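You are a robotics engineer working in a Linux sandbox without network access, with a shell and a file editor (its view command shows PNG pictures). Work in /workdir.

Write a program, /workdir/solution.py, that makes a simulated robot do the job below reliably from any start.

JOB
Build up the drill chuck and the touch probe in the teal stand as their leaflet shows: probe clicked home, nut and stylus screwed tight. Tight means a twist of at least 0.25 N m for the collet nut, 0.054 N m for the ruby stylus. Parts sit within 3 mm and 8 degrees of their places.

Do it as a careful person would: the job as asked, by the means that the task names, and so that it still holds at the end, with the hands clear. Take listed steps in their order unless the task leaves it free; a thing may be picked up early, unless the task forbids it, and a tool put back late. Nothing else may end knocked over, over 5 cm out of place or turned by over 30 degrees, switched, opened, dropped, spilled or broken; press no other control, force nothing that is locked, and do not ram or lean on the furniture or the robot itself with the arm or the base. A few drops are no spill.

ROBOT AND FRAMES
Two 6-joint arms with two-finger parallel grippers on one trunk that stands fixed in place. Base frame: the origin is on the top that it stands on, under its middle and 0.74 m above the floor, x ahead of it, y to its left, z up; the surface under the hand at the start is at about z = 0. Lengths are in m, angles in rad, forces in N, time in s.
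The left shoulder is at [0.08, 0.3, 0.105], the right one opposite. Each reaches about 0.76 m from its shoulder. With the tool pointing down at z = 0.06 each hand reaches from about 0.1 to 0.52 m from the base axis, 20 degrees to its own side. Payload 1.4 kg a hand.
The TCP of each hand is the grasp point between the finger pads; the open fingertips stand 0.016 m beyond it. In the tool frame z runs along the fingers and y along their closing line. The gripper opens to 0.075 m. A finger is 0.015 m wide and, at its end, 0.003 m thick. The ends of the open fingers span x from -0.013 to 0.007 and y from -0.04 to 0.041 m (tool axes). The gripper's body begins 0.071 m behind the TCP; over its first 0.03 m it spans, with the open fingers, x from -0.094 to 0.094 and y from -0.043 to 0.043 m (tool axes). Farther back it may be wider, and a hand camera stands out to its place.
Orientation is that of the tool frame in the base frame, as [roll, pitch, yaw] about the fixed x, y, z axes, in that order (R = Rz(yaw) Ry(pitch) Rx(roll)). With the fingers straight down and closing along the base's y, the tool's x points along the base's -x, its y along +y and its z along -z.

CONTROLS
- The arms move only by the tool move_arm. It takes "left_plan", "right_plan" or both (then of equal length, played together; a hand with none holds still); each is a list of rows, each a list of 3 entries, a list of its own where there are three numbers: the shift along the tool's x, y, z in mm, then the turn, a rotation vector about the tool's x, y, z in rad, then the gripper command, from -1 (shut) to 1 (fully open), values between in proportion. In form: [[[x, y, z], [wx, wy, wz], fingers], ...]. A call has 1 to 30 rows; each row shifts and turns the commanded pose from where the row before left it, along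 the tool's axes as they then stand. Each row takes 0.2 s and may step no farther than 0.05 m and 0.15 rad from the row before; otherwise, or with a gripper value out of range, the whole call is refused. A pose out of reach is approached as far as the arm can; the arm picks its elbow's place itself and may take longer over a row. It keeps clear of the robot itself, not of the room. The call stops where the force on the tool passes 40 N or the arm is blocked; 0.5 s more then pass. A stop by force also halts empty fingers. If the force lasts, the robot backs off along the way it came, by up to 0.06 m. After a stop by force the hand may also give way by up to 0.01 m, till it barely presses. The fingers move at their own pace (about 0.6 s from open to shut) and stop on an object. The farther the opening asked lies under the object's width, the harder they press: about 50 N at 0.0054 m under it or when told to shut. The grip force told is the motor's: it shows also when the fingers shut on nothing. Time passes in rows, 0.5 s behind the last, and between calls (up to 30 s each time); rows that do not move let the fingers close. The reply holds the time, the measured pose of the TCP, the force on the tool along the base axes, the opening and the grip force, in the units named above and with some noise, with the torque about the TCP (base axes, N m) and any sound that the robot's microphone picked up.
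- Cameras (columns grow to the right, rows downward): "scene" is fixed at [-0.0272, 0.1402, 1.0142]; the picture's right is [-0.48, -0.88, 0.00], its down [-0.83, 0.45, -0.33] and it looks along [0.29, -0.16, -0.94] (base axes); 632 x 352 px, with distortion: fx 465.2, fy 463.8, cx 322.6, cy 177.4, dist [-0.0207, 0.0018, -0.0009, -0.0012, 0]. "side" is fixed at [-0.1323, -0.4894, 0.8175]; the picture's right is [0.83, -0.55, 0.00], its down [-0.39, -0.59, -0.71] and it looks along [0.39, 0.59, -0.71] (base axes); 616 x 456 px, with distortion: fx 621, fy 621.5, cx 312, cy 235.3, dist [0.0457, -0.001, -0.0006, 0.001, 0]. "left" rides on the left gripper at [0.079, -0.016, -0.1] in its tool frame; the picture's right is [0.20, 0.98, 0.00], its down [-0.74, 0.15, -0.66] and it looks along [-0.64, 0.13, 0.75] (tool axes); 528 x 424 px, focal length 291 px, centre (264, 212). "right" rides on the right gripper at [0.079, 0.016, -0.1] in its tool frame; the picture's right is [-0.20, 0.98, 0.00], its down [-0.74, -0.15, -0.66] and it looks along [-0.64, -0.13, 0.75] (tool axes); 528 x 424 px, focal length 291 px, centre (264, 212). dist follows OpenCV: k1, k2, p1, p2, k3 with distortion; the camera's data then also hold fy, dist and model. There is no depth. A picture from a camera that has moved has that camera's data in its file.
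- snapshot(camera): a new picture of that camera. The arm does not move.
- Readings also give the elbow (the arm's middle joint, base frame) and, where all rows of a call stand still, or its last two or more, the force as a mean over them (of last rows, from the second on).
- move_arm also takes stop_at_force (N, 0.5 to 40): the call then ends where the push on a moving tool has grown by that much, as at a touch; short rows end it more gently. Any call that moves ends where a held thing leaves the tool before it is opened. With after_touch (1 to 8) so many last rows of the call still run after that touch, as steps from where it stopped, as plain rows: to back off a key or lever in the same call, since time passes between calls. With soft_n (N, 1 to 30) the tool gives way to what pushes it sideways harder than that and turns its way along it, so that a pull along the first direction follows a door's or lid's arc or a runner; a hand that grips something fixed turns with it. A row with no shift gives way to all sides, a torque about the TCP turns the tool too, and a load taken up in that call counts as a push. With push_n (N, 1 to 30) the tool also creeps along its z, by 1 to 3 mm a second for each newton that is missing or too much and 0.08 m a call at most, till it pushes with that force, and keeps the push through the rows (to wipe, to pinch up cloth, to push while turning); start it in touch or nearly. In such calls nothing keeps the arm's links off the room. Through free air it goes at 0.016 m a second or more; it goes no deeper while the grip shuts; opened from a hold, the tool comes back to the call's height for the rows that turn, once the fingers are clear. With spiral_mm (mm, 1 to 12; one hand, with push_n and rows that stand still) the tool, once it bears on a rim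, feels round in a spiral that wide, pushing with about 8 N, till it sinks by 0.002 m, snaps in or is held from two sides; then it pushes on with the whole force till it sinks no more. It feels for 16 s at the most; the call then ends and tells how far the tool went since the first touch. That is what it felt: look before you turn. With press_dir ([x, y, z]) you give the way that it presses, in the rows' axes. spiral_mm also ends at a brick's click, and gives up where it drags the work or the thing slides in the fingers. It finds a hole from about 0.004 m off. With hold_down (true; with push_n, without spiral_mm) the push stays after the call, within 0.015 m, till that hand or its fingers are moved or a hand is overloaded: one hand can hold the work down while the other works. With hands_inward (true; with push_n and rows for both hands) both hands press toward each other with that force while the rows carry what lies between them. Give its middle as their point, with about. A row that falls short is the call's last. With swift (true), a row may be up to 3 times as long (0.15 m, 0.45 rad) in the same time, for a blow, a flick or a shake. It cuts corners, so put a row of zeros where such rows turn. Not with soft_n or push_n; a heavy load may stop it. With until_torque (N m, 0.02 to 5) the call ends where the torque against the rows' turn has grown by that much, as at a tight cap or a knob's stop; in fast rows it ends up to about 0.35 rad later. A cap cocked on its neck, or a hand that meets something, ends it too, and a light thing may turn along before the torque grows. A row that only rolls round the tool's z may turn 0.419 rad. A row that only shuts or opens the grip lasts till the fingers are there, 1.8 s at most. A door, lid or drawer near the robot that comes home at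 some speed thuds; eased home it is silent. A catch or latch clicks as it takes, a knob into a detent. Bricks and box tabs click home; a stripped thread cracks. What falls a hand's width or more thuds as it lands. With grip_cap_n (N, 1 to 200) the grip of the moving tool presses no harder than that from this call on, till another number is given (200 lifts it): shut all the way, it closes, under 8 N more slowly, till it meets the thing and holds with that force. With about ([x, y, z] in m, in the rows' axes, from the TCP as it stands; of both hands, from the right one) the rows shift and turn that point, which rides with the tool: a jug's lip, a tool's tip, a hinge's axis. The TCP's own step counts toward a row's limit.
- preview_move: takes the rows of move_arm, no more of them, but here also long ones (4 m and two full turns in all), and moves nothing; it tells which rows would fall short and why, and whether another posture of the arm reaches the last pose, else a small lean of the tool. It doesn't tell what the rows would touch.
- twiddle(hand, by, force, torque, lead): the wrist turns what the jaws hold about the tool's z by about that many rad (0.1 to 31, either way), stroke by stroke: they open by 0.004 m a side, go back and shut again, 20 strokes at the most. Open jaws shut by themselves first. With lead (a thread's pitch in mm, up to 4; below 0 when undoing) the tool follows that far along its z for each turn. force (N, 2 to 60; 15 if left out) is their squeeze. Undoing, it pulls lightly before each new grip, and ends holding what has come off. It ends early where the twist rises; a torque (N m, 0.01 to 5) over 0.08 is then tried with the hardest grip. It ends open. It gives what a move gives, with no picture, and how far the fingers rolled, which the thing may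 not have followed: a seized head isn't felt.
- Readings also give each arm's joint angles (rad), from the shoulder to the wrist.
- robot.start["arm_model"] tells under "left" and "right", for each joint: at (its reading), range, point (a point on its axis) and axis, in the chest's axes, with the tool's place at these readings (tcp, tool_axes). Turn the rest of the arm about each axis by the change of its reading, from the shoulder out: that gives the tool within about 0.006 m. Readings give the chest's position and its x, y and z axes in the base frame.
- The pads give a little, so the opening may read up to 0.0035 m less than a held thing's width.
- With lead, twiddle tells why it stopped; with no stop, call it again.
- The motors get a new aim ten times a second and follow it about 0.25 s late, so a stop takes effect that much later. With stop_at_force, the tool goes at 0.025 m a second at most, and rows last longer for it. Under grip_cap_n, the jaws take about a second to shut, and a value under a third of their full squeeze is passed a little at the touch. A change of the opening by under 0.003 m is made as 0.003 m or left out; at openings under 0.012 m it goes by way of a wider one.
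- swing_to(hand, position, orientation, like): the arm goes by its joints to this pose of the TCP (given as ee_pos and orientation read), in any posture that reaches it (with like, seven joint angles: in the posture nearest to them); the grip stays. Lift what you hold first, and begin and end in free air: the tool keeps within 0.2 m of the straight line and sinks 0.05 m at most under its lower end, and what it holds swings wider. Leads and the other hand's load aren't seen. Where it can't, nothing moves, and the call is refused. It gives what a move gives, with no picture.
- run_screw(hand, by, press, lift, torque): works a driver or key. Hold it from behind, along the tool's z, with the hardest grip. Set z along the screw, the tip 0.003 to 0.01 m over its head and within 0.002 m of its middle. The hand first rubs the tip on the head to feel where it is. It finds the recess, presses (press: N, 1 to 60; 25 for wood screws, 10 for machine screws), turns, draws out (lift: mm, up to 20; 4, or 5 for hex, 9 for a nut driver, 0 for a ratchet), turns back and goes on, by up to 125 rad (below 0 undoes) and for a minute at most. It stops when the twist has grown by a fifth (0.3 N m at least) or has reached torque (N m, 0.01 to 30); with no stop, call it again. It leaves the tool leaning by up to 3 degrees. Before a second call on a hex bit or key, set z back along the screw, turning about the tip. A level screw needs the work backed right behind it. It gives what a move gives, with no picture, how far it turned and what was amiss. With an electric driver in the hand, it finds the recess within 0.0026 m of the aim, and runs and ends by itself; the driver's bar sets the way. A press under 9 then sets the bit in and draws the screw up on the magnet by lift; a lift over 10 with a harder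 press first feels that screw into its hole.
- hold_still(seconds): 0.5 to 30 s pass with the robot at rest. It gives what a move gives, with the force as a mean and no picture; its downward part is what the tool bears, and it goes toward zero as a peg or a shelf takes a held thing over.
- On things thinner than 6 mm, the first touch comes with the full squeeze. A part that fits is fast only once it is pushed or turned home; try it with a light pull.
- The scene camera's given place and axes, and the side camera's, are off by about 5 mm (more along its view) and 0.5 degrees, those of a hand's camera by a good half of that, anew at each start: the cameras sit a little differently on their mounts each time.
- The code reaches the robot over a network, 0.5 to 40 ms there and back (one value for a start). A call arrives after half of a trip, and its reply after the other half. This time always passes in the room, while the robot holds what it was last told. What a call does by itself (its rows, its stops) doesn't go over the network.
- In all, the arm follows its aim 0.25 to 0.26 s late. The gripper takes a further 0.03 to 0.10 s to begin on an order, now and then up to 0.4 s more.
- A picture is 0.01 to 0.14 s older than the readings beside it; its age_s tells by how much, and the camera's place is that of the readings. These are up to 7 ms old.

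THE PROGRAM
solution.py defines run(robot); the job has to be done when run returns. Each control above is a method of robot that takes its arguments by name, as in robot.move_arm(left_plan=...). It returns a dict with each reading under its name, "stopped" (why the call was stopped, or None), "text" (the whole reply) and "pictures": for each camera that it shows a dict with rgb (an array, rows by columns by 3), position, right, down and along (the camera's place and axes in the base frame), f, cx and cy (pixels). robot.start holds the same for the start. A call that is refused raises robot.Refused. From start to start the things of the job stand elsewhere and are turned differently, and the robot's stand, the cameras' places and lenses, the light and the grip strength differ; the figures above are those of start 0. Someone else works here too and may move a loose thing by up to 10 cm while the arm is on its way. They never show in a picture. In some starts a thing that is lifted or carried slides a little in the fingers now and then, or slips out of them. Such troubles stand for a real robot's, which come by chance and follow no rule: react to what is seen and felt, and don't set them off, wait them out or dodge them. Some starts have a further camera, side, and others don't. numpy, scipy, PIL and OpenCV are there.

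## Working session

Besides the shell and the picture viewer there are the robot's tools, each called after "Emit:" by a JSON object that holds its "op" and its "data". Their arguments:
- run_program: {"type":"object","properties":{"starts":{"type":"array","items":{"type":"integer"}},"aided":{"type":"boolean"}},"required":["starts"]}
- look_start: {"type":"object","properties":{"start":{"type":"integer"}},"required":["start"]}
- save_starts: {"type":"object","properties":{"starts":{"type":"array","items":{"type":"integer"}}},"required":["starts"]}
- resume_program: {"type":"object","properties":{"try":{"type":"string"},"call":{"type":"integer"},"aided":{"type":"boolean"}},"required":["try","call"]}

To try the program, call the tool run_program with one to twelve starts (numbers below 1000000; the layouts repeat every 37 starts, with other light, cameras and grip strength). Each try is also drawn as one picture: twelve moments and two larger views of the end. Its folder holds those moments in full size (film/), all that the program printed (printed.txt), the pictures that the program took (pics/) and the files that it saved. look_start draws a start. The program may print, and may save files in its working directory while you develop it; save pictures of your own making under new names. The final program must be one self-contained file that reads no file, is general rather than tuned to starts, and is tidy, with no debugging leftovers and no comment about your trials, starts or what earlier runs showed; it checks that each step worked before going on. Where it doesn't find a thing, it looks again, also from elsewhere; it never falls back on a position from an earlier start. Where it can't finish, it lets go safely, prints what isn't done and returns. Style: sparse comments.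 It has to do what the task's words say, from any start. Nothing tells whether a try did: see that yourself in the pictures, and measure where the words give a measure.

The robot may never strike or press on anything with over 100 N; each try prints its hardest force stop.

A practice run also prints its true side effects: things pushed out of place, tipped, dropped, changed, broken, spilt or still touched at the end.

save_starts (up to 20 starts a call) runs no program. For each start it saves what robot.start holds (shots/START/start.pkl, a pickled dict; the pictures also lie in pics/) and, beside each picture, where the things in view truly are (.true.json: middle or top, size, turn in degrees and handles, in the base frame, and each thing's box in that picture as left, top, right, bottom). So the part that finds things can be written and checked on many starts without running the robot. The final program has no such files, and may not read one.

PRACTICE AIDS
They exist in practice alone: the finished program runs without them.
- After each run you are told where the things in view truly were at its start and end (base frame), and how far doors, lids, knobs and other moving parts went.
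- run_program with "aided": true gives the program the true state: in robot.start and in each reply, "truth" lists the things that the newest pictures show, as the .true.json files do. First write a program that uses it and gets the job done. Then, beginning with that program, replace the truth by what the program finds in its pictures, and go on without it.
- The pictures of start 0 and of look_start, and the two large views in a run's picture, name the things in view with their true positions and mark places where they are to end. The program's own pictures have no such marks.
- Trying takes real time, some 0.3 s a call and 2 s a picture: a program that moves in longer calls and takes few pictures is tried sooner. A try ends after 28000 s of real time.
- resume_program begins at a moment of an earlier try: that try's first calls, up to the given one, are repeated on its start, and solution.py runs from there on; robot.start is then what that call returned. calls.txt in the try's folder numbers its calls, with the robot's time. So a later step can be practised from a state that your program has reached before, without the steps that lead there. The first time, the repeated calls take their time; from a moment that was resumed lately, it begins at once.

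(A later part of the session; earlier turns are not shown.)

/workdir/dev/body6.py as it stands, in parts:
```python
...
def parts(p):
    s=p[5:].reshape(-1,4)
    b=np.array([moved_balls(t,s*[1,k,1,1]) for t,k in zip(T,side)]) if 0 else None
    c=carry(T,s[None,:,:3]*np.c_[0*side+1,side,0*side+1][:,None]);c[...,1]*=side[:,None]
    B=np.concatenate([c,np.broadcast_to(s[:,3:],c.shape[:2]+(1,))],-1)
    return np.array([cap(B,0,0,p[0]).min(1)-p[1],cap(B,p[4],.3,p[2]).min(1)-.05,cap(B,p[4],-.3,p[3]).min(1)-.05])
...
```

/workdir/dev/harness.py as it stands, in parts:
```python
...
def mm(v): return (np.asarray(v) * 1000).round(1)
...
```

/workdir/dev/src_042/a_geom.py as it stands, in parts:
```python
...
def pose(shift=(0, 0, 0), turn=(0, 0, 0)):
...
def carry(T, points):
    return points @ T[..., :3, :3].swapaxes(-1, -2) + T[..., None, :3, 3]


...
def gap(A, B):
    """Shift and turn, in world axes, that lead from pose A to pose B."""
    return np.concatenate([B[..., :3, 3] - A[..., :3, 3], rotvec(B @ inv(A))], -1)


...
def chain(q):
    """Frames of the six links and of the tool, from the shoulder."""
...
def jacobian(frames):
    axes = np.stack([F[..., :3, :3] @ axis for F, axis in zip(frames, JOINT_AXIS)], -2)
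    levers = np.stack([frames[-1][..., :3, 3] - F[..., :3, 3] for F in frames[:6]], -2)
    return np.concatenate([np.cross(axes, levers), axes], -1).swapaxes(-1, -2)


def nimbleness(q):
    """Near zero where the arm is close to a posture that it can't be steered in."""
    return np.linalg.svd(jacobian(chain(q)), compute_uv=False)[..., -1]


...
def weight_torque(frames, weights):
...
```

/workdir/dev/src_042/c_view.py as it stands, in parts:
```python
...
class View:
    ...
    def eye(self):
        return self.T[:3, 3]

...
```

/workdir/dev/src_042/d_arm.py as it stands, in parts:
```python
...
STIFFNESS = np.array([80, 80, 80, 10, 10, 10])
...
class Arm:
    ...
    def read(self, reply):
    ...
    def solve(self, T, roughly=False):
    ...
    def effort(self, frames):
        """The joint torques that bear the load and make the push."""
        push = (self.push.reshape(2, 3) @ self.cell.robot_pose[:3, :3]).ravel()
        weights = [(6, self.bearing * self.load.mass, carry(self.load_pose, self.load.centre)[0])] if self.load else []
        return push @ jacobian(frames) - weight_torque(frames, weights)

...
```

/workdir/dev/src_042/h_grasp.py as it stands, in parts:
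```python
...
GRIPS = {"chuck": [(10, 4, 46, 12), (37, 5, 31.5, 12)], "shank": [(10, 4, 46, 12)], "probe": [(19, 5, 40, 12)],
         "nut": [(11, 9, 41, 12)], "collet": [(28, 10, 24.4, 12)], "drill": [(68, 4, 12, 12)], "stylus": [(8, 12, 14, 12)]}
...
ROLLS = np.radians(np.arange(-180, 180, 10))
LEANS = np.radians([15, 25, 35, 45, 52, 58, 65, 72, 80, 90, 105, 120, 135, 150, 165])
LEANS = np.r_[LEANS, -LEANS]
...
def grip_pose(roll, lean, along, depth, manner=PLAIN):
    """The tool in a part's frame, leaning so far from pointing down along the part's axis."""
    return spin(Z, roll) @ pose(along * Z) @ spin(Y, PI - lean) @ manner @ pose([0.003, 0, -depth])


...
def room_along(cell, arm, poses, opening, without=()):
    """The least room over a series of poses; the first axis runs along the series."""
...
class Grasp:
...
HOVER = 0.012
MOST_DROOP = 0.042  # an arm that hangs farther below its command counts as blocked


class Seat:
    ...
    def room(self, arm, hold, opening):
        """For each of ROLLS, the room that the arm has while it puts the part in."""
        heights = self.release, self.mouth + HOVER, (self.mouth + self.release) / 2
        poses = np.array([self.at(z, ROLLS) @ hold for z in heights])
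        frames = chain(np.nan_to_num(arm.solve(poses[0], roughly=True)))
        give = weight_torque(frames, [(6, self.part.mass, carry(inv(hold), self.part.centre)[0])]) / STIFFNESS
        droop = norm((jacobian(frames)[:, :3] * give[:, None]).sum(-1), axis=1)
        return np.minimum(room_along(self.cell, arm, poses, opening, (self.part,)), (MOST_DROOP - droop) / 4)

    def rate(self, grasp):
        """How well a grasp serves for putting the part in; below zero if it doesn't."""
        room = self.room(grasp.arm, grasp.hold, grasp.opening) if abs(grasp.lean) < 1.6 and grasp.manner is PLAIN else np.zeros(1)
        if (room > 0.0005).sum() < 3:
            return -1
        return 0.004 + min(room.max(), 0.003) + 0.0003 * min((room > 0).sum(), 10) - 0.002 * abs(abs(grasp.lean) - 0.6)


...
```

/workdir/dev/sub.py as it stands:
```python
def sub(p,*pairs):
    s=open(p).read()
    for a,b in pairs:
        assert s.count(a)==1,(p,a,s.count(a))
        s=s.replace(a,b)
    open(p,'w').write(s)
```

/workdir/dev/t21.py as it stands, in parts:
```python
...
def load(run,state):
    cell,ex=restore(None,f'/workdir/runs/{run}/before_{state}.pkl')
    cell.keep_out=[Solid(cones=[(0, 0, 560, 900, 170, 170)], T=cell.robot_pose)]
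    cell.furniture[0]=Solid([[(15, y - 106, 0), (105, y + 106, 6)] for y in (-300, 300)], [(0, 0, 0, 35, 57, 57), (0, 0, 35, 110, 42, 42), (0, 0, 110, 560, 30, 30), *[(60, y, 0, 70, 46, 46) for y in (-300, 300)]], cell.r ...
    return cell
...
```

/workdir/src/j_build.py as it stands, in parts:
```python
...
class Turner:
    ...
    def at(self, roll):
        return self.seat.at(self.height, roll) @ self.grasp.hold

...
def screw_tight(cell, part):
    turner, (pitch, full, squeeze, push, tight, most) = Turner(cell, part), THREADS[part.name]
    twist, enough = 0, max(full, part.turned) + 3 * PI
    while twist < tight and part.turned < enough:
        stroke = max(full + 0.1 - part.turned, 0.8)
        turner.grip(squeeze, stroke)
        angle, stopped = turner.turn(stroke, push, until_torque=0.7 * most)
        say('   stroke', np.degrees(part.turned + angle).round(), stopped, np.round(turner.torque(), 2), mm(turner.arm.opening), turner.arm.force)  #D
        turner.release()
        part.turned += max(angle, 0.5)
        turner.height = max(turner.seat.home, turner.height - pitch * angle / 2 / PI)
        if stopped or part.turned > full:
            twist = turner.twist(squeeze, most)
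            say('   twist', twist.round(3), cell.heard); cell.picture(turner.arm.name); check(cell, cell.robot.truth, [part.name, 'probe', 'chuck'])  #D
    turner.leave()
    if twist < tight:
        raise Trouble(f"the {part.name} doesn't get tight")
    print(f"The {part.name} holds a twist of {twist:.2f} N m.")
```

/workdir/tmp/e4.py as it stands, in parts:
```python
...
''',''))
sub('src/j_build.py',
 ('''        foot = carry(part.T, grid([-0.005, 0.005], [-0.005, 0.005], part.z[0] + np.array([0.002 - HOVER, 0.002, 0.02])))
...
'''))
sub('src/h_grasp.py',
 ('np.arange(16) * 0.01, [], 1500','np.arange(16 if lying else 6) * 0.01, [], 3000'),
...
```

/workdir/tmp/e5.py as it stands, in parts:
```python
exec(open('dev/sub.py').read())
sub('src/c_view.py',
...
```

```bash
cd /workdir && head -12 dev/t21.py; cat > dev/t43.py <<'EOF'
__name__='x';exec(open('/workdir/dev/t21.py').read())
import pickle
cell=load('044_start128','shank');p=cell.parts['shank'];arm=cell.arms[1]
L=pickle.load(open('/workdir/runs/044_start128/log.pkl','rb'))
g=Grasp(arm,GRIPS['shank'][0],np.radians(80));arm.load=p;arm.load_pose=inv(g.hold);arm.bearing=1
for i in (182,185,248,264,282,311,329,341,352,357,360,363,366,370):
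    arm.read(L[i][2]);fr=chain(arm.q);give=arm.effort(fr)/STIFFNESS
    print(i,arm.q.round(2),'nimble',nimbleness(arm.q).round(3),'give',give.round(3),mm(jacobian(fr)[:3]@give),mm(norm(jacobian(fr)[:3]@give)))
seat=Seat(cell,p)
for lean in (35,45,52,58,65,72,80,90):
  g=Grasp(arm,GRIPS['shank'][0],np.radians(lean))
  for z in (seat.release,seat.mouth+HOVER):
    frames = chain(np.nan_to_num(arm.solve(seat.at(z,ROLLS)@g.hold, roughly=True)))
    give = weight_torque(frames, [(6, p.mass, carry(inv(g.hold), p.centre)[0])]) / STIFFNESS
    droop = norm((jacobian(frames)[:, :3] * give[:, None]).sum(-1), axis=1)
    room=seat.room(arm,g.hold,g.opening)
    print(lean,z,mm(droop[room>0]),mm(room[room>0]))
EOF
python dev/t43.py
```

```text
exec(open('/workdir/dev/lib.py').read())
def load(run,state):
    cell,ex=restore(None,f'/workdir/runs/{run}/before_{state}.pkl')
    cell.keep_out=[Solid(cones=[(0, 0, 560, 900, 170, 170)], T=cell.robot_pose)]
    cell.furniture[0]=Solid([[(15, y - 106, 0), (105, y + 106, 6)] for y in (-300, 300)], [(0, 0, 0, 35, 57, 57), (0, 0, 35, 110, 42, 42), (0, 0, 110, 560, 30, 30), *[(60, y, 0, 70, 46, 46) for y in (-300, 300)]], cell.robot_pose, dark=True)
    return cell
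def lay(part,x,y,heading,lean):
    T=part.at_rest(0,0,heading,lean);mid=carry(T,np.array([part.middle*Z]))[0];return part.at_rest(x-mid[0],y-mid[1],heading,lean)
def trial(cell,part):
    for k in range(4):
        t0=time.time();picks=ways_to_take(cell,part);print('  ',mm(carry(part.T,np.array([part.middle*Z]))[0]),'picks',len(picks),mm(most_room(picks)),sorted({(float(mm(g.along)),g.manner is ENDWISE) for g in picks if g.room>-.001}),round(time.time()-t0,1))
        if most_room(picks)>-.001: return
182 [ 0.91  0.76 -0.58 -0.54  0.05 -1.64] nimble 0.074 give [ 0.    -0.029 -0.019 -0.039  0.023 -0.007] [ 5.  12.4 26. ] 29.2
185 [ 1.36 -0.31  0.84 -1.95 -0.68 -0.26] nimble 0.155 give [ 0.    -0.02  -0.025 -0.091 -0.007 -0.003] [ 2.4  7.4 36.7] 37.5
248 [ 1.39 -0.36  0.86 -1.88 -0.74 -0.16] nimble 0.149 give [ 0.    -0.019 -0.024 -0.085 -0.01  -0.001] [ 2.6  7.5 33.2] 34.1
264 [ 1.38 -0.35  0.87 -1.9  -0.74 -0.15] nimble 0.149 give [ 0.    -0.019 -0.024 -0.085 -0.009 -0.001] [ 2.6  7.3 33.2] 34.1
282 [ 1.38 -0.36  0.81 -1.79 -0.72 -0.19] nimble 0.15 give [ 0.    -0.019 -0.024 -0.084 -0.011 -0.001] [ 2.9  7.6 33.2] 34.2
311 [ 1.38 -0.34  0.86 -1.85 -0.72 -0.18] nimble 0.148 give [ 0.    -0.019 -0.024 -0.085 -0.011 -0.   ] [ 3.1  8.3 33.1] 34.3
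329 [ 1.38 -0.36  0.85 -1.88 -0.74 -0.14] nimble 0.151 give [ 0.    -0.019 -0.024 -0.085 -0.009 -0.   ] [ 2.4  6.9 33.2] 34.0
341 [ 1.4  -0.35  0.87 -1.9  -0.74 -0.15] nimble 0.149 give [ 0.    -0.019 -0.024 -0.085 -0.009 -0.   ] [ 2.5  7.3 33.1] 33.9
352 [ 1.39 -0.35  0.88 -1.91 -0.75 -0.13] nimble 0.148 give [ 0.    -0.019 -0.024 -0.084 -0.009 -0.   ] [ 2.5  7.3 32.7] 33.6
357 [ 1.39 -0.35  0.88 -1.93 -0.75 -0.13] nimble 0.148 give [ 0.    -0.019 -0.024 -0.085 -0.009 -0.   ] [ 2.4  7.1 32.8] 33.6
360 [ 1.39 -0.34  0.91 -1.97 -0.75 -0.13] nimble 0.145 give [ 0.    -0.019 -0.024 -0.085 -0.009 -0.   ] [ 2.5  7.5 32.7] 33.6
363 [ 1.39 -0.29  0.98 -2.08 -0.76 -0.13] nimble 0.137 give [ 0.    -0.019 -0.023 -0.084 -0.009 -0.   ] [ 2.6  8.4 32. ] 33.2
366 [ 1.39 -0.23  1.05 -2.2  -0.74 -0.13] nimble 0.127 give [ 0.    -0.019 -0.022 -0.085 -0.009 -0.   ] [ 2.9  9.5 31.6] 33.1
370 [ 1.39 -0.19  1.08 -2.28 -0.74 -0.13] nimble 0.122 give [ 0.    -0.019 -0.022 -0.085 -0.009 -0.   ] [ 2.9  9.8 31.3] 32.9
35 0.08600000000000001 [17.  19.  21.2 23.3 25.2 26.8 28.  28.6 28.6 27.9 26.7 25.  23.  20.9 18.8 16.8] [1.  2.  1.  0.9 1.6 3.8 3.5 3.4 3.4 3.5 3.8 4.2 4.7 5.3 5.7 2.3]
35 0.171 [15.6 17.4 19.5 21.5 23.4 25.  26.1 26.7 26.6 26.  24.8 23.1 21.2 19.2 17.2 15.4] [1.  2.  1.  0.9 1.6 3.8 3.5 3.4 3.4 3.5 3.8 4.2 4.7 5.3 5.7 2.3]
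45 0.08600000000000001 [17.7 20.1 22.8 25.7 28.6 31.1 33.1 34.1 33.9 32.8 30.7 28.  25.1 22.3 19.7 17.4] [1.  2.  1.  0.9 1.7 2.7 2.2 2.  2.  2.3 2.8 3.5 4.2 4.9 5.6 1.7]
45 0.171 [16.8 18.9 21.4 24.3 27.1 29.7 31.6 32.5 32.4 31.2 29.2 26.5 23.7 20.9 18.5 16.5] [1.  2.  1.  0.9 1.7 2.7 2.2 2.  2.  2.3 2.8 3.5 4.2 4.9 5.6 1.7]
52 0.08600000000000001 [18.2 20.5 23.2 26.6 30.1 33.4 36.  37.4 37.2 35.5 32.8 29.4 25.9 22.7 20. ] [1.  2.  1.  1.  1.6 2.1 1.5 1.2 1.2 1.6 2.3 3.2 4.  4.8 5.5]
52 0.171 [17.6 19.6 22.3 25.5 29.  32.3 34.9 36.3 36.1 34.4 31.6 28.2 24.8 21.7 19.2] [1.  2.  1.  1.  1.6 2.1 1.5 1.2 1.2 1.6 2.3 3.2 4.  4.8 5.5]
58 0.08600000000000001 [18.6 20.6 23.3 26.7 30.8 34.8 38.1 39.8 39.5 37.4 33.9 26.  22.7 20.3] [1.  2.  1.  1.  1.7 1.8 1.  0.6 0.6 1.2 2.  4.  4.8 5.4]
58 0.171 [18.3 20.2 22.7 26.1 30.1 34.1 37.4 39.1 38.8 36.7 33.2 25.3 22.1 19.8] [1.  2.  1.  1.  1.7 1.8 1.  0.6 0.6 1.2 2.  4.  4.8 5.4]
65 0.08600000000000001 [19.  20.8 22.8 26.2 30.8 35.6 39.7 41.9 41.6 38.8 34.5 29.7 25.5 22.5 20.5] [1.1 2.  1.1 0.9 1.6 1.6 0.6 0.  0.1 0.8 1.9 2.  4.1 4.9 5.4]
65 0.171 [19.  20.7 22.7 26.1 30.7 35.6 39.7 41.9 41.5 38.7 34.3 29.5 25.3 22.3 20.4] [1.1 2.  1.1 0.9 1.6 1.6 0.6 0.  0.1 0.8 1.9 2.  4.1 4.9 5.4]
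72 0.08600000000000001 [20.8 21.8 24.9 29.9 35.5 40.4 24.2 21.9 20.8] [2.  1.  0.9 1.6 1.6 0.4 4.5 5.  4.5]
72 0.171 [21.1 22.2 25.4 30.6 36.3 41.3 24.6 22.2 20.9] [2.  1.  0.9 1.6 1.6 0.4 4.5 5.  4.5]
80 0.08600000000000001 [19.4 22.4 27.9 34.2] [1.3 1.1 1.6 2. ]
80 0.171 [20.4 23.8 29.6 36.2] [1.3 1.1 1.6 2. ]
90 0.08600000000000001 [] []
90 0.171 [] []
```

```bash
cd /workdir && cat > dev/t44.py <<'EOF'
__name__='x';exec(open('/workdir/dev/t21.py').read())
import pickle,glob,os
def P(r,h): return pose(r[h+'_ee_pos'],Rotation.from_euler('xyz',r[h+'_orientation']).as_rotvec())
for run in sorted(glob.glob('/workdir/runs/04[034]*')+glob.glob('/workdir/runs/039*')):
    run=run.split('/')[-1]
    if not os.path.exists(f'/workdir/runs/{run}/before_collet.pkl') or not os.path.exists(f'/workdir/runs/{run}/log.pkl'): continue
    cell=load(run,'collet');L=pickle.load(open(f'/workdir/runs/{run}/log.pkl','rb'))
    C={h:P(L[0][2],h) for h in('left','right')};ok=dict(left=True,right=True);out=[]
    for i,(n,k,r) in enumerate(L):
        if n!='move_arm': continue
        for arm in cell.arms:
            h=arm.name
            if h+'_plan' not in k or not ok[h]: continue
            for row in k[h+'_plan']: C[h]=C[h]@pose(np.array(row[0])/1000,np.array(row[1]))
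            if r['stopped'] or 'out of reach' in r['text']: ok[h]=False; continue
            if r[h+'_grasp_force']>20 and len(k[h+'_plan'])<10 and C[h][2,3]>P(r,h)[2,3]+.012:
                arm.load=None;arm.read(r);arm.load=cell.parts['shank'];arm.load_pose=inv(grip_pose(0.,1.,.01,.004));arm.bias=np.eye(4);arm.bearing=1
                T=inv(cell.robot_pose)@arm.tool
                out.append((float(mm(norm(gap(T,C[h])[:3]))),float(mm(norm(gap(T,C[h])[3:]))),float(mm(norm(gap(P(r,h),C[h])[:3]))),i,h))
    print(run,sorted(out)[::-1][:2])
    if run=='044_start128':
        arm=cell.arms[1]
        for i in (185,264,282,311,329,341,352,357,360,363,366,370):
            arm.read(L[i][2]);T=inv(cell.robot_pose)@arm.tool;print('   ',i,mm(gap(T,P(L[i][2],'right'))))
EOF
python dev/t44.py
```

```text
039_start0 [(35.1, 152.1, 24.1, 265, 'left'), (35.1, 131.5, 20.0, 680, 'right')]
039_start23 [(11.5, 89.0, 14.7, 109, 'left'), (10.8, 84.1, 14.8, 110, 'left')]
039_start25 [(32.4, 119.2, 26.0, 102, 'left'), (32.3, 120.8, 26.3, 108, 'left')]
039_start26 [(45.6, 173.5, 25.8, 208, 'left'), (45.4, 173.9, 25.9, 189, 'left')]
039_start27 [(21.2, 74.7, 32.9, 252, 'left'), (21.1, 160.3, 16.9, 246, 'left')]
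039_start31 [(38.9, 155.0, 24.0, 243, 'left'), (38.8, 150.8, 23.4, 242, 'left')]
039_start5 [(38.3, 117.8, 17.8, 128, 'left'), (36.7, 114.6, 16.2, 129, 'left')]
039_start8 [(31.7, 208.6, 24.2, 174, 'left'), (31.3, 204.8, 23.6, 173, 'left')]
040_start38 [(36.6, 107.0, 19.1, 97, 'left'), (36.5, 110.6, 18.4, 98, 'left')]
040_start39 [(40.8, 150.4, 31.8, 138, 'left'), (40.2, 150.3, 31.2, 139, 'left')]
040_start40 [(36.4, 71.4, 25.3, 220, 'right'), (36.2, 74.0, 25.0, 221, 'right')]
040_start43 [(47.9, 155.7, 33.1, 221, 'right'), (47.5, 152.9, 32.3, 220, 'right')]
040_start55 [(22.0, 118.3, 18.6, 111, 'left'), (21.7, 117.0, 18.2, 110, 'left')]
040_start62 [(37.8, 149.4, 27.5, 181, 'right'), (37.4, 150.0, 26.3, 183, 'right')]
040_start64 [(17.3, 77.3, 17.7, 66, 'left'), (17.0, 78.4, 17.9, 65, 'left')]
040_start66 [(34.0, 151.3, 25.7, 168, 'right'), (33.5, 140.9, 23.7, 112, 'right')]
040_start69 [(36.8, 136.4, 33.1, 315, 'left'), (36.4, 138.6, 32.9, 314, 'left')]
040_start71 [(26.5, 74.9, 18.6, 340, 'left'), (26.1, 81.8, 19.5, 319, 'left')]
040_start73 [(42.9, 148.2, 32.1, 128, 'right'), (42.1, 144.8, 31.3, 127, 'right')]
043_start120 [(35.6, 128.2, 25.6, 277, 'left'), (35.2, 128.3, 25.3, 269, 'left')]
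043_start121 [(36.7, 92.6, 21.4, 176, 'left'), (36.5, 96.3, 22.4, 196, 'left')]
043_start122 [(47.7, 171.3, 37.1, 204, 'right'), (47.6, 171.7, 37.1, 205, 'right')]
043_start123 [(39.5, 139.9, 25.4, 142, 'left'), (39.3, 135.3, 25.1, 143, 'left')]
043_start124 [(36.2, 98.5, 24.5, 135, 'left'), (35.1, 108.2, 25.5, 137, 'left')]
043_start125 [(37.7, 108.7, 21.4, 150, 'left'), (37.7, 108.2, 21.8, 151, 'left')]
043_start126 [(43.5, 161.0, 28.8, 66, 'right'), (42.9, 169.0, 28.4, 67, 'right')]
043_start77 [(37.2, 115.7, 22.6, 113, 'left'), (36.8, 120.9, 22.3, 112, 'left')]
044_start120 [(39.0, 132.0, 28.5, 260, 'left'), (38.7, 143.5, 28.6, 250, 'left')]
044_start127 [(31.5, 46.8, 21.2, 92, 'left'), (30.9, 45.4, 21.2, 91, 'left')]
044_start128 [(54.1, 201.8, 26.9, 181, 'right'), (52.7, 201.7, 25.4, 182, 'right')]
    185 [-21.6  18.   33.7  89.9 -63.9  -6.8]
    264 [-21.8  18.6  32.4  88.8 -58.6  -6.5]
    282 [-19.8  18.7  32.1  89.8 -58.2 -10.4]
    311 [-19.7  18.8  32.1  89.2 -59.2 -10.4]
    329 [-21.9  18.3  32.4  88.8 -58.4  -6.8]
    341 [-22.   18.7  32.4  90.3 -56.8  -6.8]
    352 [-20.5  17.7  32.2  89.1 -57.1 -11.5]
    357 [-21.3  17.7  32.3  89.1 -57.1  -9.8]
    360 [-20.4  17.3  32.3  89.8 -56.8 -12.7]
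    363 [-21.9  18.3  31.9  88.8 -57.   -8.3]
    366 [-21.1  18.2  31.8  89.6 -57.1 -11.1]
    370 [-21.4  18.2  31.7  88.8 -57.8 -10.5]
044_start129 [(33.6, 80.2, 17.0, 264, 'left'), (33.5, 80.3, 17.2, 265, 'left')]
044_start130 [(36.9, 140.1, 30.6, 152, 'right'), (36.4, 144.0, 30.1, 153, 'right')]
044_start131 [(36.3, 149.8, 27.1, 145, 'left'), (36.1, 153.5, 26.8, 150, 'left')]
044_start133 [(41.6, 184.6, 24.5, 102, 'left'), (41.1, 184.7, 24.1, 101, 'left')]
044_start134 [(35.3, 189.6, 25.6, 145, 'left'), (35.3, 188.1, 25.5, 130, 'left')]
```

```bash
cd /workdir && python - <<'EOF'
exec(open('dev/sub.py').read())
sub('src/h_grasp.py',
('''MOST_DROOP = 0.042  # an arm that hangs farther below its command counts as blocked
''','''MOST_DROOP = 0.042, 0.064  # an arm that hangs farther from its command, as read or truly, counts as blocked
'''),
('''        frames = chain(np.nan_to_num(arm.solve(poses[0], roughly=True)))
        give = weight_torque(frames, [(6, self.part.mass, carry(inv(hold), self.part.centre)[0])]) / STIFFNESS
        droop = norm((jacobian(frames)[:, :3] * give[:, None]).sum(-1), axis=1)
        return np.minimum(room_along(self.cell, arm, poses, opening, (self.part,)), (MOST_DROOP - droop) / 4)
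''','''        q = np.nan_to_num(arm.solve(poses[0]))
        give = weight_torque(chain(q), [(6, self.part.mass, carry(inv(hold), self.part.centre)[0])]) / STIFFNESS
        read, command = self.cell.robot_pose @ arm.shoulder @ chain(np.array([q, q - give]))[-1]
        spare = np.min([most - norm((command - T)[:, :3, 3], axis=1) for most, T in zip(MOST_DROOP, (read, poses[0]))], 0)
        return np.minimum(room_along(self.cell, arm, poses, opening, (self.part,)), spare / 4)
'''))
EOF
cat dev/lib.py; cat > dev/t45.py <<'EOF'
__name__='x';exec(open('/workdir/dev/t21.py').read())
import glob
cell=load('044_start128','shank');p=cell.parts['shank'];arm=cell.arms[1];seat=Seat(cell,p)
for lean in (35,45,52,58,65,72,80,90):
    g=Grasp(arm,GRIPS['shank'][0],np.radians(lean));room=seat.room(arm,g.hold,g.opening);print(lean,mm(room[room>-.005]),seat.rate(g))
for run in sorted(glob.glob('/workdir/runs/04[34]*')):
  run=run.split('/')[-1];out=[]
  for n in ('chuck','shank'):
    cell=load(run,n);p=cell.parts[n];seat=Seat(cell,p);t0=time.time()
    for most in ((.042,1),(.042,.064)):
        MOST_DROOP=most
        out.append([sum(seat.rate(Grasp(a,GRIPS[n][0],l))>0 for l in LEANS) for a in cell.arms])
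  print(run,np.array(out).tolist(),round(time.time()-t0,1))
EOF
python dev/t45.py
```

```text
import sys,glob,pickle,json,time,os
for f in sorted(glob.glob('/workdir/src/[a-z]_*.py')): exec(compile(open(f).read(),f,'exec'))
np.set_printoptions(precision=4,suppress=True,linewidth=200)
LAY=pickle.load(open('/workdir/dev/layouts.pkl','rb'))
def origin(start): return np.array([.257,[t for t in LAY[start%37] if t['name']=='twist drill'][0]['centre'][1]+.2105,0])
def draw(v,pts=(),sc=2,col=(0,0,255),im=None,gamma=.8):
    if im is None: im=cv2.resize((255*(v.rgb[...,::-1]/255)**gamma).astype(np.uint8),None,fx=sc,fy=sc,interpolation=cv2.INTER_CUBIC)
    if len(pts):
        for x,y in v.project(np.asarray(pts)[:,:3]): cv2.circle(im,(int(round(((x+.5)*sc-.5)*16)),int(round(((y+.5)*sc-.5)*16))),14,col,-1,cv2.LINE_AA,4)
    return im
def mont(ims,cols,name='/workdir/tmp/m.png'):
    h=max(i.shape[0] for i in ims);w=max(i.shape[1] for i in ims)
    ims=[cv2.copyMakeBorder(i,0,h-i.shape[0],0,w-i.shape[1],cv2.BORDER_CONSTANT) for i in ims]
    while len(ims)%cols: ims.append(ims[0]*0)
    cv2.imwrite(name,np.vstack([np.hstack(ims[r:r+cols]) for r in range(0,len(ims),cols)]))
def shot(i): return pickle.load(open(f'/workdir/shots/{i}/start.pkl','rb'))
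exec(open('/workdir/dev/harness.py').read().replace("open('dev.txt', 'w')",'sys.stdout'))
35 [1.  2.  1.  0.9 1.1 0.5 0.2 0.  0.1 0.4 0.8 1.4 2.1 2.9 3.6 2.3] 0.009978269523603969
45 [ 1.   2.   1.   0.9 -0.  -0.9 -1.5 -1.7 -1.6 -1.  -0.2  0.9  2.   3.1  4.2  1.7] 0.009329203673205104
52 [ 1.   2.   1.   0.8 -0.5 -1.6 -2.4 -2.8 -2.5 -1.8 -0.6  0.8  2.2  3.5  4.7] 0.008784857577925898
58 [ 1.   2.   1.   0.8 -0.7 -2.1 -3.1 -3.5 -3.2 -2.3 -0.8 -1.8  2.5  4.   5.2] 0.008275418067686578
65 [ 1.1  2.   1.1  0.9 -0.7 -2.4 -3.7 -4.2 -3.9 -2.6 -0.9  1.1  3.   4.6  5.3] 0.008331071972407372
72 [ 2.   1.   0.9 -0.4 -2.4 -3.9 -4.6 -4.2 -2.8 -3.6  3.7  5.   4.6] 0.007486725877128166
80 [ 1.3  1.1  0.2 -2. ] -1
90 [] -1
043_start120 [[14, 13], [14, 13], [6, 14], [6, 14]] 1.6
043_start121 [[13, 8], [13, 8], [13, 14], [13, 14]] 1.9
043_start122 [[14, 8], [14, 8], [13, 14], [13, 14]] 1.8
043_start123 [[14, 8], [14, 8], [14, 14], [14, 14]] 1.8
043_start124 [[7, 0], [7, 0], [8, 6], [8, 6]] 1.3
043_start125 [[12, 0], [12, 0], [5, 0], [5, 0]] 1.0
043_start126 [[13, 9], [13, 9], [14, 14], [14, 14]] 1.7
043_start77 [[14, 9], [14, 9], [13, 14], [13, 14]] 1.8
044_start120 [[14, 13], [14, 13], [6, 14], [6, 14]] 1.7
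044_start127 [[11, 0], [11, 0], [8, 0], [8, 0]] 1.2
044_start128 [[14, 10], [14, 9], [12, 15], [12, 14]] 1.9
044_start129 [[6, 0], [6, 0], [8, 5], [8, 5]] 1.5
044_start130 [[15, 9], [15, 9], [7, 14], [7, 14]] 2.0
044_start131 [[14, 9], [14, 9], [13, 14], [13, 14]] 1.9
044_start133 [[14, 9], [14, 9], [14, 15], [14, 15]] 1.9
044_start134 [[13, 7], [13, 7], [15, 14], [15, 14]] 1.8
```

```bash
cd /workdir && python - <<'EOF'
exec(open('dev/sub.py').read())
sub('src/j_build.py',('holds a twist of {twist:.2f} N m.','holds a twist of about {twist:.2f} N m.'))
EOF
./build.sh; grep -nE '#|"""' solution.py | grep -v '^[0-9]*:# ------' | cut -c1-190
```

```text
2149 solution.py
1:"""Builds up the drill chuck and the touch probe in the teal stand.
5:"""
17:    """A step went wrong; looking again and another go may mend it."""
57:    """Shift and turn, in world axes, that lead from pose A to pose B."""
95:    """Frames of the six links and of the tool, from the shoulder."""
104:    """Joint angles for tool poses given from the shoulder; NaN where out of reach."""
122:    """How far the wrist stands ahead of the first joint's axis."""
134:    """Near zero where the arm is close to a posture that it can't be steered in."""
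157:    """Balls (x, y, z, radius) that fill a finger whose pad lies in the plane y = 0."""
188:    """Edge samples: rows of place and direction."""
208:    """Boxes (low corner, high corner) and upright cones (x, y, z0, z1, r0, r1) at a pose T."""
274:    """The teal stand with the grey stand and the plate that are screwed down beside it."""
304:    """The stands' heights on a millimetre grid, drawn a little narrow."""
324:# Turned profiles as (z, radius, material up to the next point), the bore at the top, the mass, and the tilts it can rest at.
366:        """Spots on the part as seen from this angle off its axis (every third lies just beside it), their materials, the area."""
385:        """Poses with the most telling spot over (x, y), lowered till they touch the bench or the stands."""
393:        """Creases, and the outline as seen from eye (in the part's frame)."""
414:    """One picture with its camera's pose T and the robot's balls that may hide things in it."""
474:        """Pixels of edge samples, their normals, and how many pixels a shift moves them along those."""
483:        """Distance along each normal to the likeliest colour step, and a weight for it."""
498:        """How much each pixel looks like an edge, for eight directions of its normal."""
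521:        """Searches the camera's likely poses for the one that puts the edges where the picture has them."""
534:    """Robust step that brings edge samples onto the picture's edges; also its information and the share that fits."""
544:    """Fits the camera's pose to the stands' edges. Returns their information and which of them fit."""
558:    """Fits a thing's pose to its edges; spread is the doubt in its pose, about the point pivot on its axis.
561:    """
581:# What sets the true arm apart from its readings, each with its usual value and its doubt.
583:    [(0, 0.015)] * 3 + [(0, 0.065), (0, 0.04), (0, 0.05)]  # joint zeros
584:    + [(0.004, 0.015), (0, 0.006), (0, 0.004), (0, 0.007), (-0.016, 0.01), (0, 0.001)]  # shift and turn of the whole reach
585:    + [(0.0009, 0.0004), (0.002, 0.0012), (0.007, 0.003), (0.009, 0.004)]  # flex per N m
586:    + [(0.0015, 0.002), (0.002, 0.0015), (-0.002, 0.001), (-0.001, 0.001)]  # play
587:    + [(0, 0.003)] * 3 + [(0, 0.005)] * 3  # the camera's mount
588:    + [(0, 0.006), (0, 0.006), (0, 0.006)]).T  # the shoulder's place and heading
594:    """The steps of a path in joint space, as multiples of the largest ones allowed."""
602:    """Whether a path keeps within the joints' range, or no farther beyond it than it begins."""
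607:    """Joint angles q are always as read; poses are true ones, after calibration."""
636:        """How far each of the first twenty errors puts the joints off their readings."""
692:        """The balls of the links, and those of the hand."""
698:        """The joint torques that bear the load and make the push."""
704:        """The row from one commanded pose to the next. Shifts are taken in tenths of a mm, so the rest is carried on."""
711:        """Plays a list of joint aims, a row each. Returns why it stopped short, or None."""
727:        """Joint aims along straight joint moves from the present aim, easing in and out."""
736:        """Leads the tool through these poses, a row each; the aim keeps its lead over the readings."""
743:        """Whether the robot's own control, which keeps a margin round its body, lets the tool go straight to T."""
760:        """Leads the aim on until the tool is at T."""
772:        """Takes off whatever the arm presses or bears."""
777:        """In free air, a lag beyond the joints' friction means that the command isn't where it is thought to be."""
787:# What the robot's own control keeps the hands out of, going by its readings: boxes round the post and the arms' feet.
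793:    """Both arms, what stands round them, and the ways between."""
833:        """The least distance of each set of balls from the bench and what stands on it."""
858:        """Takes an arm to these joint angles. False if there is no free way."""
890:        """Finds where a hand's picture was taken by the stands' edges in it, which adds to the arm's calibration."""
911:        """Joint angles from which the hand's camera has the target in its picture, above the fingers."""
923:        """Which points the hand's camera would see from q."""
940:        """A placed picture of these points, from another side than the other views; None if there is none."""
961:    """Finds a free way in joint space."""
969:        """As far as the straight move from a to b is free."""
988:        """Trees of ways grow from both ends until they meet."""
1008:        """How long a load is on the way from a to b, weighed by what it would do if it fell."""
1048:    """The stands' pose in the frame that the view's pose is given in, or None."""
1064:    """A leaning leaflet, or None."""
1082:    """Raises the hands, and finds the stands and what else must be kept clear of."""
1105:    # Until a leaflet is made out, the whole strip where it may stand is kept clear.
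1113:    """Takes an arm up and out of the way."""
1122:    """Pictures from both hands that between them calibrate the arms and show the whole bench."""
1158:    """For each pixel, the height from which on nothing known stands before a point seen there."""
1176:    """For each material, how much a pixel speaks for it rather than for the bench or a known thing; last, the cover."""
1197:    """The evidence for the materials at these points and how far it counts, each by the view's sharpness there."""
1220:    """The poses at these leans that the pictures' colours speak for most, best first. An unusual lean needs a prop."""
1260:    """Looks for a part in the pictures, to begin with in the poses first. Its pose is None afterwards if they don't show it."""
1270:        if part.name == "chuck":  # the shank is its twin but for a blue collar
1295:    """Doubt in a pose, from its sizes along and about the axes of the frame T."""
1301:    """Finds a part anew near where it is thought to be. Returns the share of its outline that fits."""
1325:    """Finds a part in new pictures, and with it the loose ones that are not where they were."""
1346:    """The part's seat, if its turn has come, and the hole in the plate that is made for it."""
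1355:    """Takes new pictures until they show a part: first of the place where it was last, then of the whole bench."""
1380:# A grip: the spot on the part's axis, how far beyond the TCP that lies on the pads, the part's width there,
1381:# and how much wider the fingers open. The tight ones are for parts that lie awkwardly.
1389:# Where there is no room beside a lying part, two of its end faces are pinched. The drill is taken by the end that sticks out.
1396:PLAIN, ENDWISE = np.eye(4), spin(Z, PI / 2)  # the fingers close across the part's axis, or along it
1401:    """The tool in a part's frame, leaning so far from pointing down along the part's axis."""
1406:    """How wide a part is at the widest spot that the pads cover."""
1412:    """The room at these tool poses; less near the end of the arm's range."""
1426:    """The least room over a series of poses; the first axis runs along the series."""
1436:    """Room for taking a part with these grips, and whether to come along the fingers or from above."""
1447:    """Rates each of ROLLS by its room and by that of its neighbours."""
1460:    """For each arm, grip and lean the roomiest way of taking a part where it is."""
1485:        if most_room(picks) < 0.0005:  # right beside the robot's body, only the pads' edges get to it
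1490:# For each part: its socket, what takes it, and the height of its foot or flange
1491:# when it meets the mouth, when the fit gets snug, when it may be let go at the earliest and at the latest, and at home.
1497:MOST_DROOP = 0.042, 0.064  # an arm that hangs farther from its command, as read or truly, counts as blocked
1516:        """For each of ROLLS, the room that the arm has while it puts the part in."""
1526:        """How well a grasp serves for putting the part in; below zero if it doesn't."""
1533:CRAMPED = Solid(BODY.boxes / MM, [(60, y, -100, 100, 100, 100) for y in (-300, 300)])  # where the hands hardly get
1537:    """Ways of moving a hemmed-in part into the open with the shut fingertips, set behind it or, to drag it, on its top.
1540:    """
1574:    """Free poses to put a part down in, and how well it can be taken to its seat from each."""
1589:    """For each place and each of ROLLS, the room for a grasp there whose fingers close about level."""
1601:    """Takes the open hand out from round a part, by the roomiest way."""
1620:    """Sees how the load sits in the fingers now."""
1634:    """Picks a part up. False if the arm has no way there."""
1671:    """Lowers the load to a pose or till it bears, steering it above the height snug and going slowly near the heights wary."""
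1686:    """Lays the load on the bench, in the best of these places. False if the arm gets to none."""
1710:    """The options that serve, best first. The whim shuffles them, so that a second go is not the same as the first."""
1716:    """Moves a part to a place that it can be taken to its seat from. False if the hands can't get at it."""
1729:    """Moves the loose part that is nearest to this one out of the way."""
1737:    """Slides a part into the open. False if it stays where it is."""
1766:    """Takes a part so that it can go to its seat. Where it lies badly for that, it is first put down in another pose."""
1780:    """Moves a part into the open now, if the parts that are built in before it would hem it in."""
1794:# Parts with a short spigot, which would topple if they were let go on the rim, and the push that seats it.
1799:    """Measures the load, and what is to take it, in placed pictures."""
1817:    """The wrench at the TCP that pushes straight down at the place T."""
1822:    """Pushes the load down while its aim spirals out and in again, so that a spigot on the rim finds the bore."""
1832:    """Lifts the load clear of its seat, or lets go of it if it sticks there."""
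1845:    """Brings the load over its seat and lowers it in, while the other hand's camera watches."""
1888:    """Looks how high a part stands on its seat."""
1913:    """Takes a part that stands on its seat between the fingers, and turns it clockwise stroke by stroke."""
1951:        """Swings the open fingers back for a stroke of this size and closes them."""
1959:        """Turns on, as far as the span goes, and pushes down meanwhile. Returns how far, and why it stopped if it did."""
1975:        """Turns on in small steps, until the torque is that high. Returns the torques felt."""
1986:        """The twist that the part takes: what a short stroke needs beyond the same stroke with open fingers."""
2004:    """Turns a holder that stands on the socket's keys until its slots drop over them."""
2017:    """Pushes a part down harder and harder, until its catch is heard."""
2032:# For each thread: its pitch, the fingers' turn that runs it down in spite of slip, their squeeze and push,
2033:# the twist that counts as tight here, and the one not to go beyond.
2058:    """Makes a part that stands on its seat fast there, and sees that it is home."""
2076:    """Puts down what a hand holds, and takes the open hands out from among the things."""
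2100:    """Tries a step until it works, and looks anew after each trouble. Returns the last trouble if it never works."""
```

```bash
cd /workdir && grep -v '#D$' src/e_cell.py; wc -l src/*.py; grep -nE "open\(|pickle|truth|import " solution.py; awk 'length>150' solution.py | wc -l
```

```text
# ---------------------------------------------------------------- the work place

ROOM = 0.36, 0.54
BEYOND_PLATE = [(-90, -410, 0), (75, -272, 36)], [(-110, -800, 0), (90, -410, 75)]
# What the robot's own control keeps the hands out of, going by its readings: boxes round the post and the arms' feet.
BODY = Solid([[(-r, -r, 0), (r, r, z)] for r, z in ((63, 41), (48, 116), (36, 560))]
             + [[(9, y - 112, 0), (111, y + 112, 59)] for y in (-300, 300)])


class Cell:
    """Both arms, what stands round them, and the ways between."""

    def __init__(self, robot):
        self.robot = robot
        self.random = np.random.default_rng(0)
        self.robot_pose = np.eye(4)
        self.arms = [Arm(self, "left"), Arm(self, "right")]
        self.stands = make_stands()
        self.parts = {name: Part(name) for name in PROFILES}
        self.loose = [self.parts[name] for name in ORDER]
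        self.furniture, self.keep_out, self.fixed_cameras = [], [], {}
        self.floor = 0.115
        self.heard = ""
        self.whim, self.handled = 0.0, None
        for arm in self.arms:
            arm.read(robot.start)

    def ask(self, control, **arguments):
        reply = getattr(self.robot, control)(**arguments)
        if "left_ee_pos" in reply:
            self.heard += "".join(line for line in reply["text"].splitlines() if "heard" in line)
            for arm in self.arms:
                arm.read(reply)
            for arm in self.arms:
                if part := arm.load:
                    part.T = arm.tool @ arm.load_pose
                    if arm.opening < arm.grasp.width / 2:
                        arm.load = None
                        for each in self.arms:
                            each.aim = each.command = each.q
                        raise Trouble(f"the {part.name} slipped out of the fingers")
        return reply

    def other(self, arm):
        return self.arms[arm is self.arms[0]]

    def solids(self, *without):
        return [self.stands] + [p for p in self.parts.values() if p.T is not None and p not in without]

    def room_for(self, balls, without=(), sink=0.0):
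        """The least distance of each set of balls from the bench and what stands on it."""
        centres, radii = balls[..., :3], balls[..., 3]
        free = np.minimum.reduce([centres[..., 2] - self.floor + sink, ROOM[0] - centres[..., 0], ROOM[1] - centres[..., 1]])
        for solid in self.solids(*without) + self.furniture + self.keep_out:
            free = np.minimum(free, solid.distance(centres))
        return (free - radii).min(-1)

    def clearance(self, arm, q, opening=None, without=(), alone=False):
        links, hand = arm.balls(q, opening)
        if arm.load and arm.load not in without:
            hand = np.concatenate([hand, moved_balls(arm.frames(q)[-1] @ arm.load_pose, arm.load.balls)], -2)
        moving = np.concatenate([links[..., 5:, :], hand], -2)
        as_read = moved_balls(arm.shoulder @ chain(q)[-1], hand_balls(arm.opening if opening is None else opening, arm.side))
        free = np.minimum.reduce([self.room_for(moving, (arm.load, *without)), outreach(q) - 0.035,
                                  (BODY.distance(as_read[..., :3]) - as_read[..., 3]).min(-1)])
        other = self.other(arm)
        other_links, other_hand = other.balls(other.q)
        others = other_links[:2] if alone else np.vstack([other_links, other_hand[::3]])
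        for a, b, margin in ((hand[..., ::4, :], links[..., :6, :], 0.013), (moving[..., ::2, :], others, 0.02)):
            apart = np.sqrt(np.abs((a[..., :3] ** 2).sum(-1)[..., None] + (b[..., :3] ** 2).sum(-1)[..., None, :]
                                   - 2 * a[..., :3] @ b[..., :3].swapaxes(-1, -2)))
            free = np.minimum(free, (apart - a[..., 3:] - b[..., None, :, 3]).min((-1, -2)) - margin)
        return free - (0.02, 0.01, 0.005, 0)[min(len(arm.sights), 3)]

    def travel(self, arm, goal, pace=1.0):
        """Takes an arm to these joint angles. False if there is no free way."""
        for _ in range(3 * (slack(goal) > -0.01)):
            way = Router(self, arm, goal).way()
            if way is None:
                break
            stopped = arm.follow(arm.rows_through(way[1:], pace))
            if not stopped:
                arm.resync()
                return True
            if stopped != "out of reach":
                raise Trouble(f"the {arm.name} arm was stopped on its way: {stopped}")
        return False

    def picture(self, camera, T=None):
        view = View(self.ask("snapshot", camera=camera)["pictures"][camera], camera, T)
        if T is None:
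            view.T = self.robot_pose @ view.T
        view.block_out(np.vstack([balls for arm in self.arms for balls in arm.balls(arm.q)]))
        return view

    def look(self, arm, wait=0.5):
        if wait:
            self.ask("hold_still", seconds=wait)
        view = self.picture(arm.name, arm.tool @ arm.lens())
        view.q, view.strain = arm.q, arm.strain(arm.q)
        self.place(arm, view)
        arm.bias = view.T @ inv(arm.camera_model(view.q, view.strain, arm.errors))
        if arm.load:
            arm.load.T = arm.tool @ arm.load_pose
        return view

    def place(self, arm, view):
        """Finds where a hand's picture was taken by the stands' edges in it, which adds to the arm's calibration."""
        expected, J = arm.camera_slopes(view.q, view.strain)
        spread = J @ arm.doubt @ J.T + PICTURE_SCATTER * (1 + 9 * norm(arm.effort(chain(view.q))))
        distance = np.clip(self.stands.distance(expected[None, :3, 3], 1)[0], 0.08, 0.25)
        doubt = 290 * np.sqrt(np.trace(spread[3:, 3:]) + np.trace(spread[:3, :3]) / distance ** 2)
        solids = self.solids() + self.furniture
        for search in (doubt > 4, 1, 2):
            view.T = expected
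            edges = view.edges_of(self.stands, solids)
            if search and len(edges) > 60:
                view.aim_at(edges[::len(edges) // 100 + 1], search * spread, int(np.clip(30 * doubt ** 2, 1000, 25000)), self.random)
            information, fits = place_camera(view, self.stands, solids, expected, spread, (6, 4, 3, 2, 2) if search else (4, 3, 2))
            miss = gap(expected, view.T)
            if fits.sum() > min(20 + 5 * doubt, 120) and fits.mean() > (0.8 if search else 0.7) and miss @ inv(spread) @ miss < 60:
                view.placed = True
                arm.sights.append((view.q, view.strain, view.T, information))
                arm.calibrate()
                return
        view.T = expected

    def viewpoints(self, arm, target, near, far, count, steepest=0.25):
        """Joint angles from which the hand's camera has the target in its picture, above the fingers."""
        r, n = self.random, 12000
        ways = unit(r.normal(size=(n, 3)))
        ways[:, 2] = np.abs(ways[:, 2])
        cameras = frame(target + ways * r.uniform(near, far, (n, 1)), -ways, r.normal(size=(n, 3)))
        cameras = cameras @ pose(turn=r.uniform([-0.4, -0.35, 0], [-0.2, 0.35, 0], (n, 3)))
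        q = arm.solve(cameras[ways[:, 2] > steepest] @ inv(arm.lens()), roughly=True)
        q = q[slack(q) > 0.06]
        q = q[nimbleness(q) > 0.08][:3 * count] if len(q) else q
        return q[self.clearance(arm, q) > 0.025][:count] if len(q) else q

    def sight_of(self, arm, q, points, without=()):
        """Which points the hand's camera would see from q."""
        T = arm.frames(q)[-1] @ arm.lens()
        x, y, depth = carry(inv(T), points).T
        seen = (depth > 0.04) & (np.abs(x) < 0.85 * depth) & (y > -0.68 * depth) & (y < 0.4 * depth)
        seen &= (y < -0.2 * depth) | (np.abs(x) < 0.2 * depth) | (np.abs(x) > 0.55 * depth + y)
        for solid in self.solids(*without) + self.furniture:
            seen[seen] = ~solid.hides(points[seen], T[:3, 3])
        other = self.other(arm)
        links, hand = other.balls(other.q)
        balls = np.vstack([links, hand[hand[:, 3] > 0.004]])
        rays, to_balls = points[seen] - T[:3, 3], balls[:, :3] - T[:3, 3]
        along = unit(rays) @ to_balls.T
        seen[seen] = ~((along > 0) & (along < norm(rays, axis=1)[:, None])
                       & ((to_balls ** 2).sum(1) - along ** 2 < balls[:, 3] ** 2)).any(1)
        return seen

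    def observe(self, arm, points, others=(), near=0.15, steepest=0.1, without=()):
        """A placed picture of these points, from another side than the other views; None if there is none."""
        middle, marks = points.mean(0), self.stands.own_edges[::12, :3]
        q = np.vstack([self.viewpoints(arm, middle - [0, 0, down], a, b, 40, steepest)
                       for down, a, b in ((0, near, 0.25), (0.03, 0.2, 0.33), (0.03, 0.3, 0.5))])
        if not len(q):
            return None
        rays = middle - (arm.frames(q)[-1] @ arm.lens())[:, :3, 3]
        seen = np.array([self.sight_of(arm, one, np.vstack([points, marks]), without) for one in q])
        score = seen[:, :len(points)].mean(1) ** 2 * np.minimum(seen[:, len(points):].sum(1) / 16, 1) ** 2
        score *= (1.2 - np.abs(unit(rays)[:, 2]) ** 2) / (0.1 + norm(rays, axis=1)) / (1 + 0.1 * np.abs(q - arm.q).max(1))
        for view in others:
            score *= 1.1 - (unit(rays[:, :2]) @ unit((middle - view.eye)[:2])) ** 2
        for i in np.argsort(-score)[:4]:
            if score[i] > 0 and self.travel(arm, q[i]):
                view = self.look(arm)
                if view.placed:
                    return view
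        return None


class Router:
    """Finds a free way in joint space."""

    def __init__(self, cell, arm, goal):
        self.cell, self.arm, self.random = cell, arm, cell.random
        self.ends = np.array([arm.q, goal])
        self.end_room = cell.clearance(arm, self.ends) - 0.002

    def advance(self, a, b):
        """As far as the straight move from a to b is free."""
        way = np.linspace(a, b, int(np.abs(b - a).max() / 0.025) + 2)
        for i in range(0, len(way), 16):
            q = way[i:i + 16]
            need = np.minimum(0.016, (self.end_room + 0.025 * np.abs(q[:, None] - self.ends).max(-1)).min(1))
            blocked = self.cell.clearance(self.arm, q) < need
            if blocked.any():
                return way[max(i + blocked.argmax() - 2, 0)]
        return b

    def free(self, a, b):
        return self.advance(a, b) is b

    def grow(self, tree, towards):
        branch = min(tree, key=lambda branch: norm((branch[-1] - towards) * [2, 2, 1.5, 1, 0.7, 0.7]))
        tree.append(branch + [self.advance(branch[-1], towards)])
        return tree[-1]

    def explore(self):
        """Trees of ways grow from both ends until they meet."""
        start, goal = self.ends
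        if self.free(start, goal):
            return [start, goal]
        trees = [[start]], [[goal]]
        for turn in range(240):
            mine, theirs = trees[turn % 2], trees[1 - turn % 2]
            near = mine[self.random.integers(len(mine))][-1] if turn % 4 < 2 else start + self.random.random() * (goal - start)
            vias = np.clip(near + (0.25 + turn / 300) * self.random.normal(size=(8, 6)), LOW + 0.05, HIGH - 0.05)
            branch = self.grow(mine, vias[np.minimum(self.cell.clearance(self.arm, vias), 0.04).argmax()])
            other = self.grow(theirs, branch[-1])
            if other[-1] is branch[-1]:
                rest, way = (branch + other[-2::-1])[::1 - 2 * (turn % 2)], [start]
                while len(rest) > 1:
                    rest = rest[next(i for i in range(len(rest) - 1, 0, -1) if i == 1 or self.free(rest[0], rest[i])):]
                    way.append(rest[0])
                return way
        return None

    def risk(self, a, b):
        """How long a load is on the way from a to b, weighed by what it would do if it fell."""
        q = np.linspace(*np.broadcast_arrays(a, b), 7)
        T = self.arm.root(self.arm.errors) @ chain(q)[-1]
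        steps, (x, y, z) = gap(T[:-1], T[1:]), np.moveaxis((T[:-1] + T[1:])[..., :3, 3] / 2, -1, 0)
        length = np.sqrt((steps ** 2) @ np.repeat([1, 0.1], 3) + 0.01 * (np.diff(q, axis=0) ** 2).sum(-1))
        return (length * (1 + (z / 0.08) ** 2 * (1 + 2 * (ramp(x, 0.04, 0.16) + ramp(-y, 0.12, 0.28) + ramp(-x, 0.14, 0.3))))).sum(0)

    def keep_low(self, way):
        while len(way) < 6:
            i = np.argmax([self.risk(a, b) for a, b in zip(way, way[1:])])
            way.insert(i + 1, (way[i] + way[i + 1]) / 2)
        for size in np.geomspace(0.25, 0.04, 14):
            for i in range(1, len(way) - 1):
                before, after = way[i - 1], way[i + 1]
                towards = before + self.random.random((60, 1)) * (after - before)
                tries = way[i] + 0.7 * self.random.random((60, 1)) ** 2 * (towards - way[i]) + 0.5 * size * self.random.normal(size=(60, 6))
                tries = np.vstack([way[i], tries.clip(LOW + 0.03, HIGH - 0.03)])
                risk = self.risk(before, tries) + self.risk(tries, after)
                tries = tries[np.argsort(risk)[:(risk < risk[0]).sum()]]
                for q in tries[self.cell.clearance(self.arm, tries) > 0.016][:3] if len(tries) else ():
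                    if self.free(before, q) and self.free(q, after):
                        way[i] = q
                        break
        return way

    def way(self):
        way = self.explore()
        if way is None or not self.arm.load:
            return way
        ways = [way] + [self.explore() or way for _ in range(4 * (len(way) > 2))]
        return self.keep_low(min(ways, key=lambda way: sum(map(self.risk, way, way[1:]))))
   182 src/a_geom.py
   222 src/b_model.py
   172 src/c_view.py
   204 src/d_arm.py
   259 src/e_cell.py
   111 src/f_survey.py
   230 src/g_find.py
   220 src/h_grasp.py
   206 src/i_handle.py
   278 src/j_build.py
   101 src/k_job.py
  2185 total
6:import cv2
7:import numpy as np
8:from numpy.linalg import inv, norm
9:from scipy.spatial.transform import Rotation
1715:def lay_open(cell, part, picks, places, onward):
1732:    return any(lay_open(cell, other, ways_to_take(cell, other), *resting_places(cell, other))
1774:        if not (lay_open(cell, part, picks, *resting_places(cell, part)) or shove(cell, part) or make_room(cell, part)):
1789:        lay_open(cell, part, picks, *places)
0
```

```bash
cd /workdir && python - <<'EOF'
import re,glob
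n=0
for f in sorted(glob.glob('runs/03[3-9]*/dev.txt')+glob.glob('runs/04*/dev.txt')):
    t=open(f).read()
    for part in ('nut','stylus'):
        i=t.find('===== '+part)
        if i<0: continue
        j=t.find('=====',i+10);s=t[i:j if j>0 else None]
        st=[float(a) for a,b in re.findall(r'stroke ([\d.]+) (None|stopped|out)',s) if b!='None']
        n+=1
        if (part=='stylus' and st) or (part=='nut' and (not st or min(st)<1080)): print(f,part,st,re.findall(r'twist ([\d.-]+)',s))
print(n)
EOF
```

```text
runs/036_start34/dev.txt nut [] []
106
```

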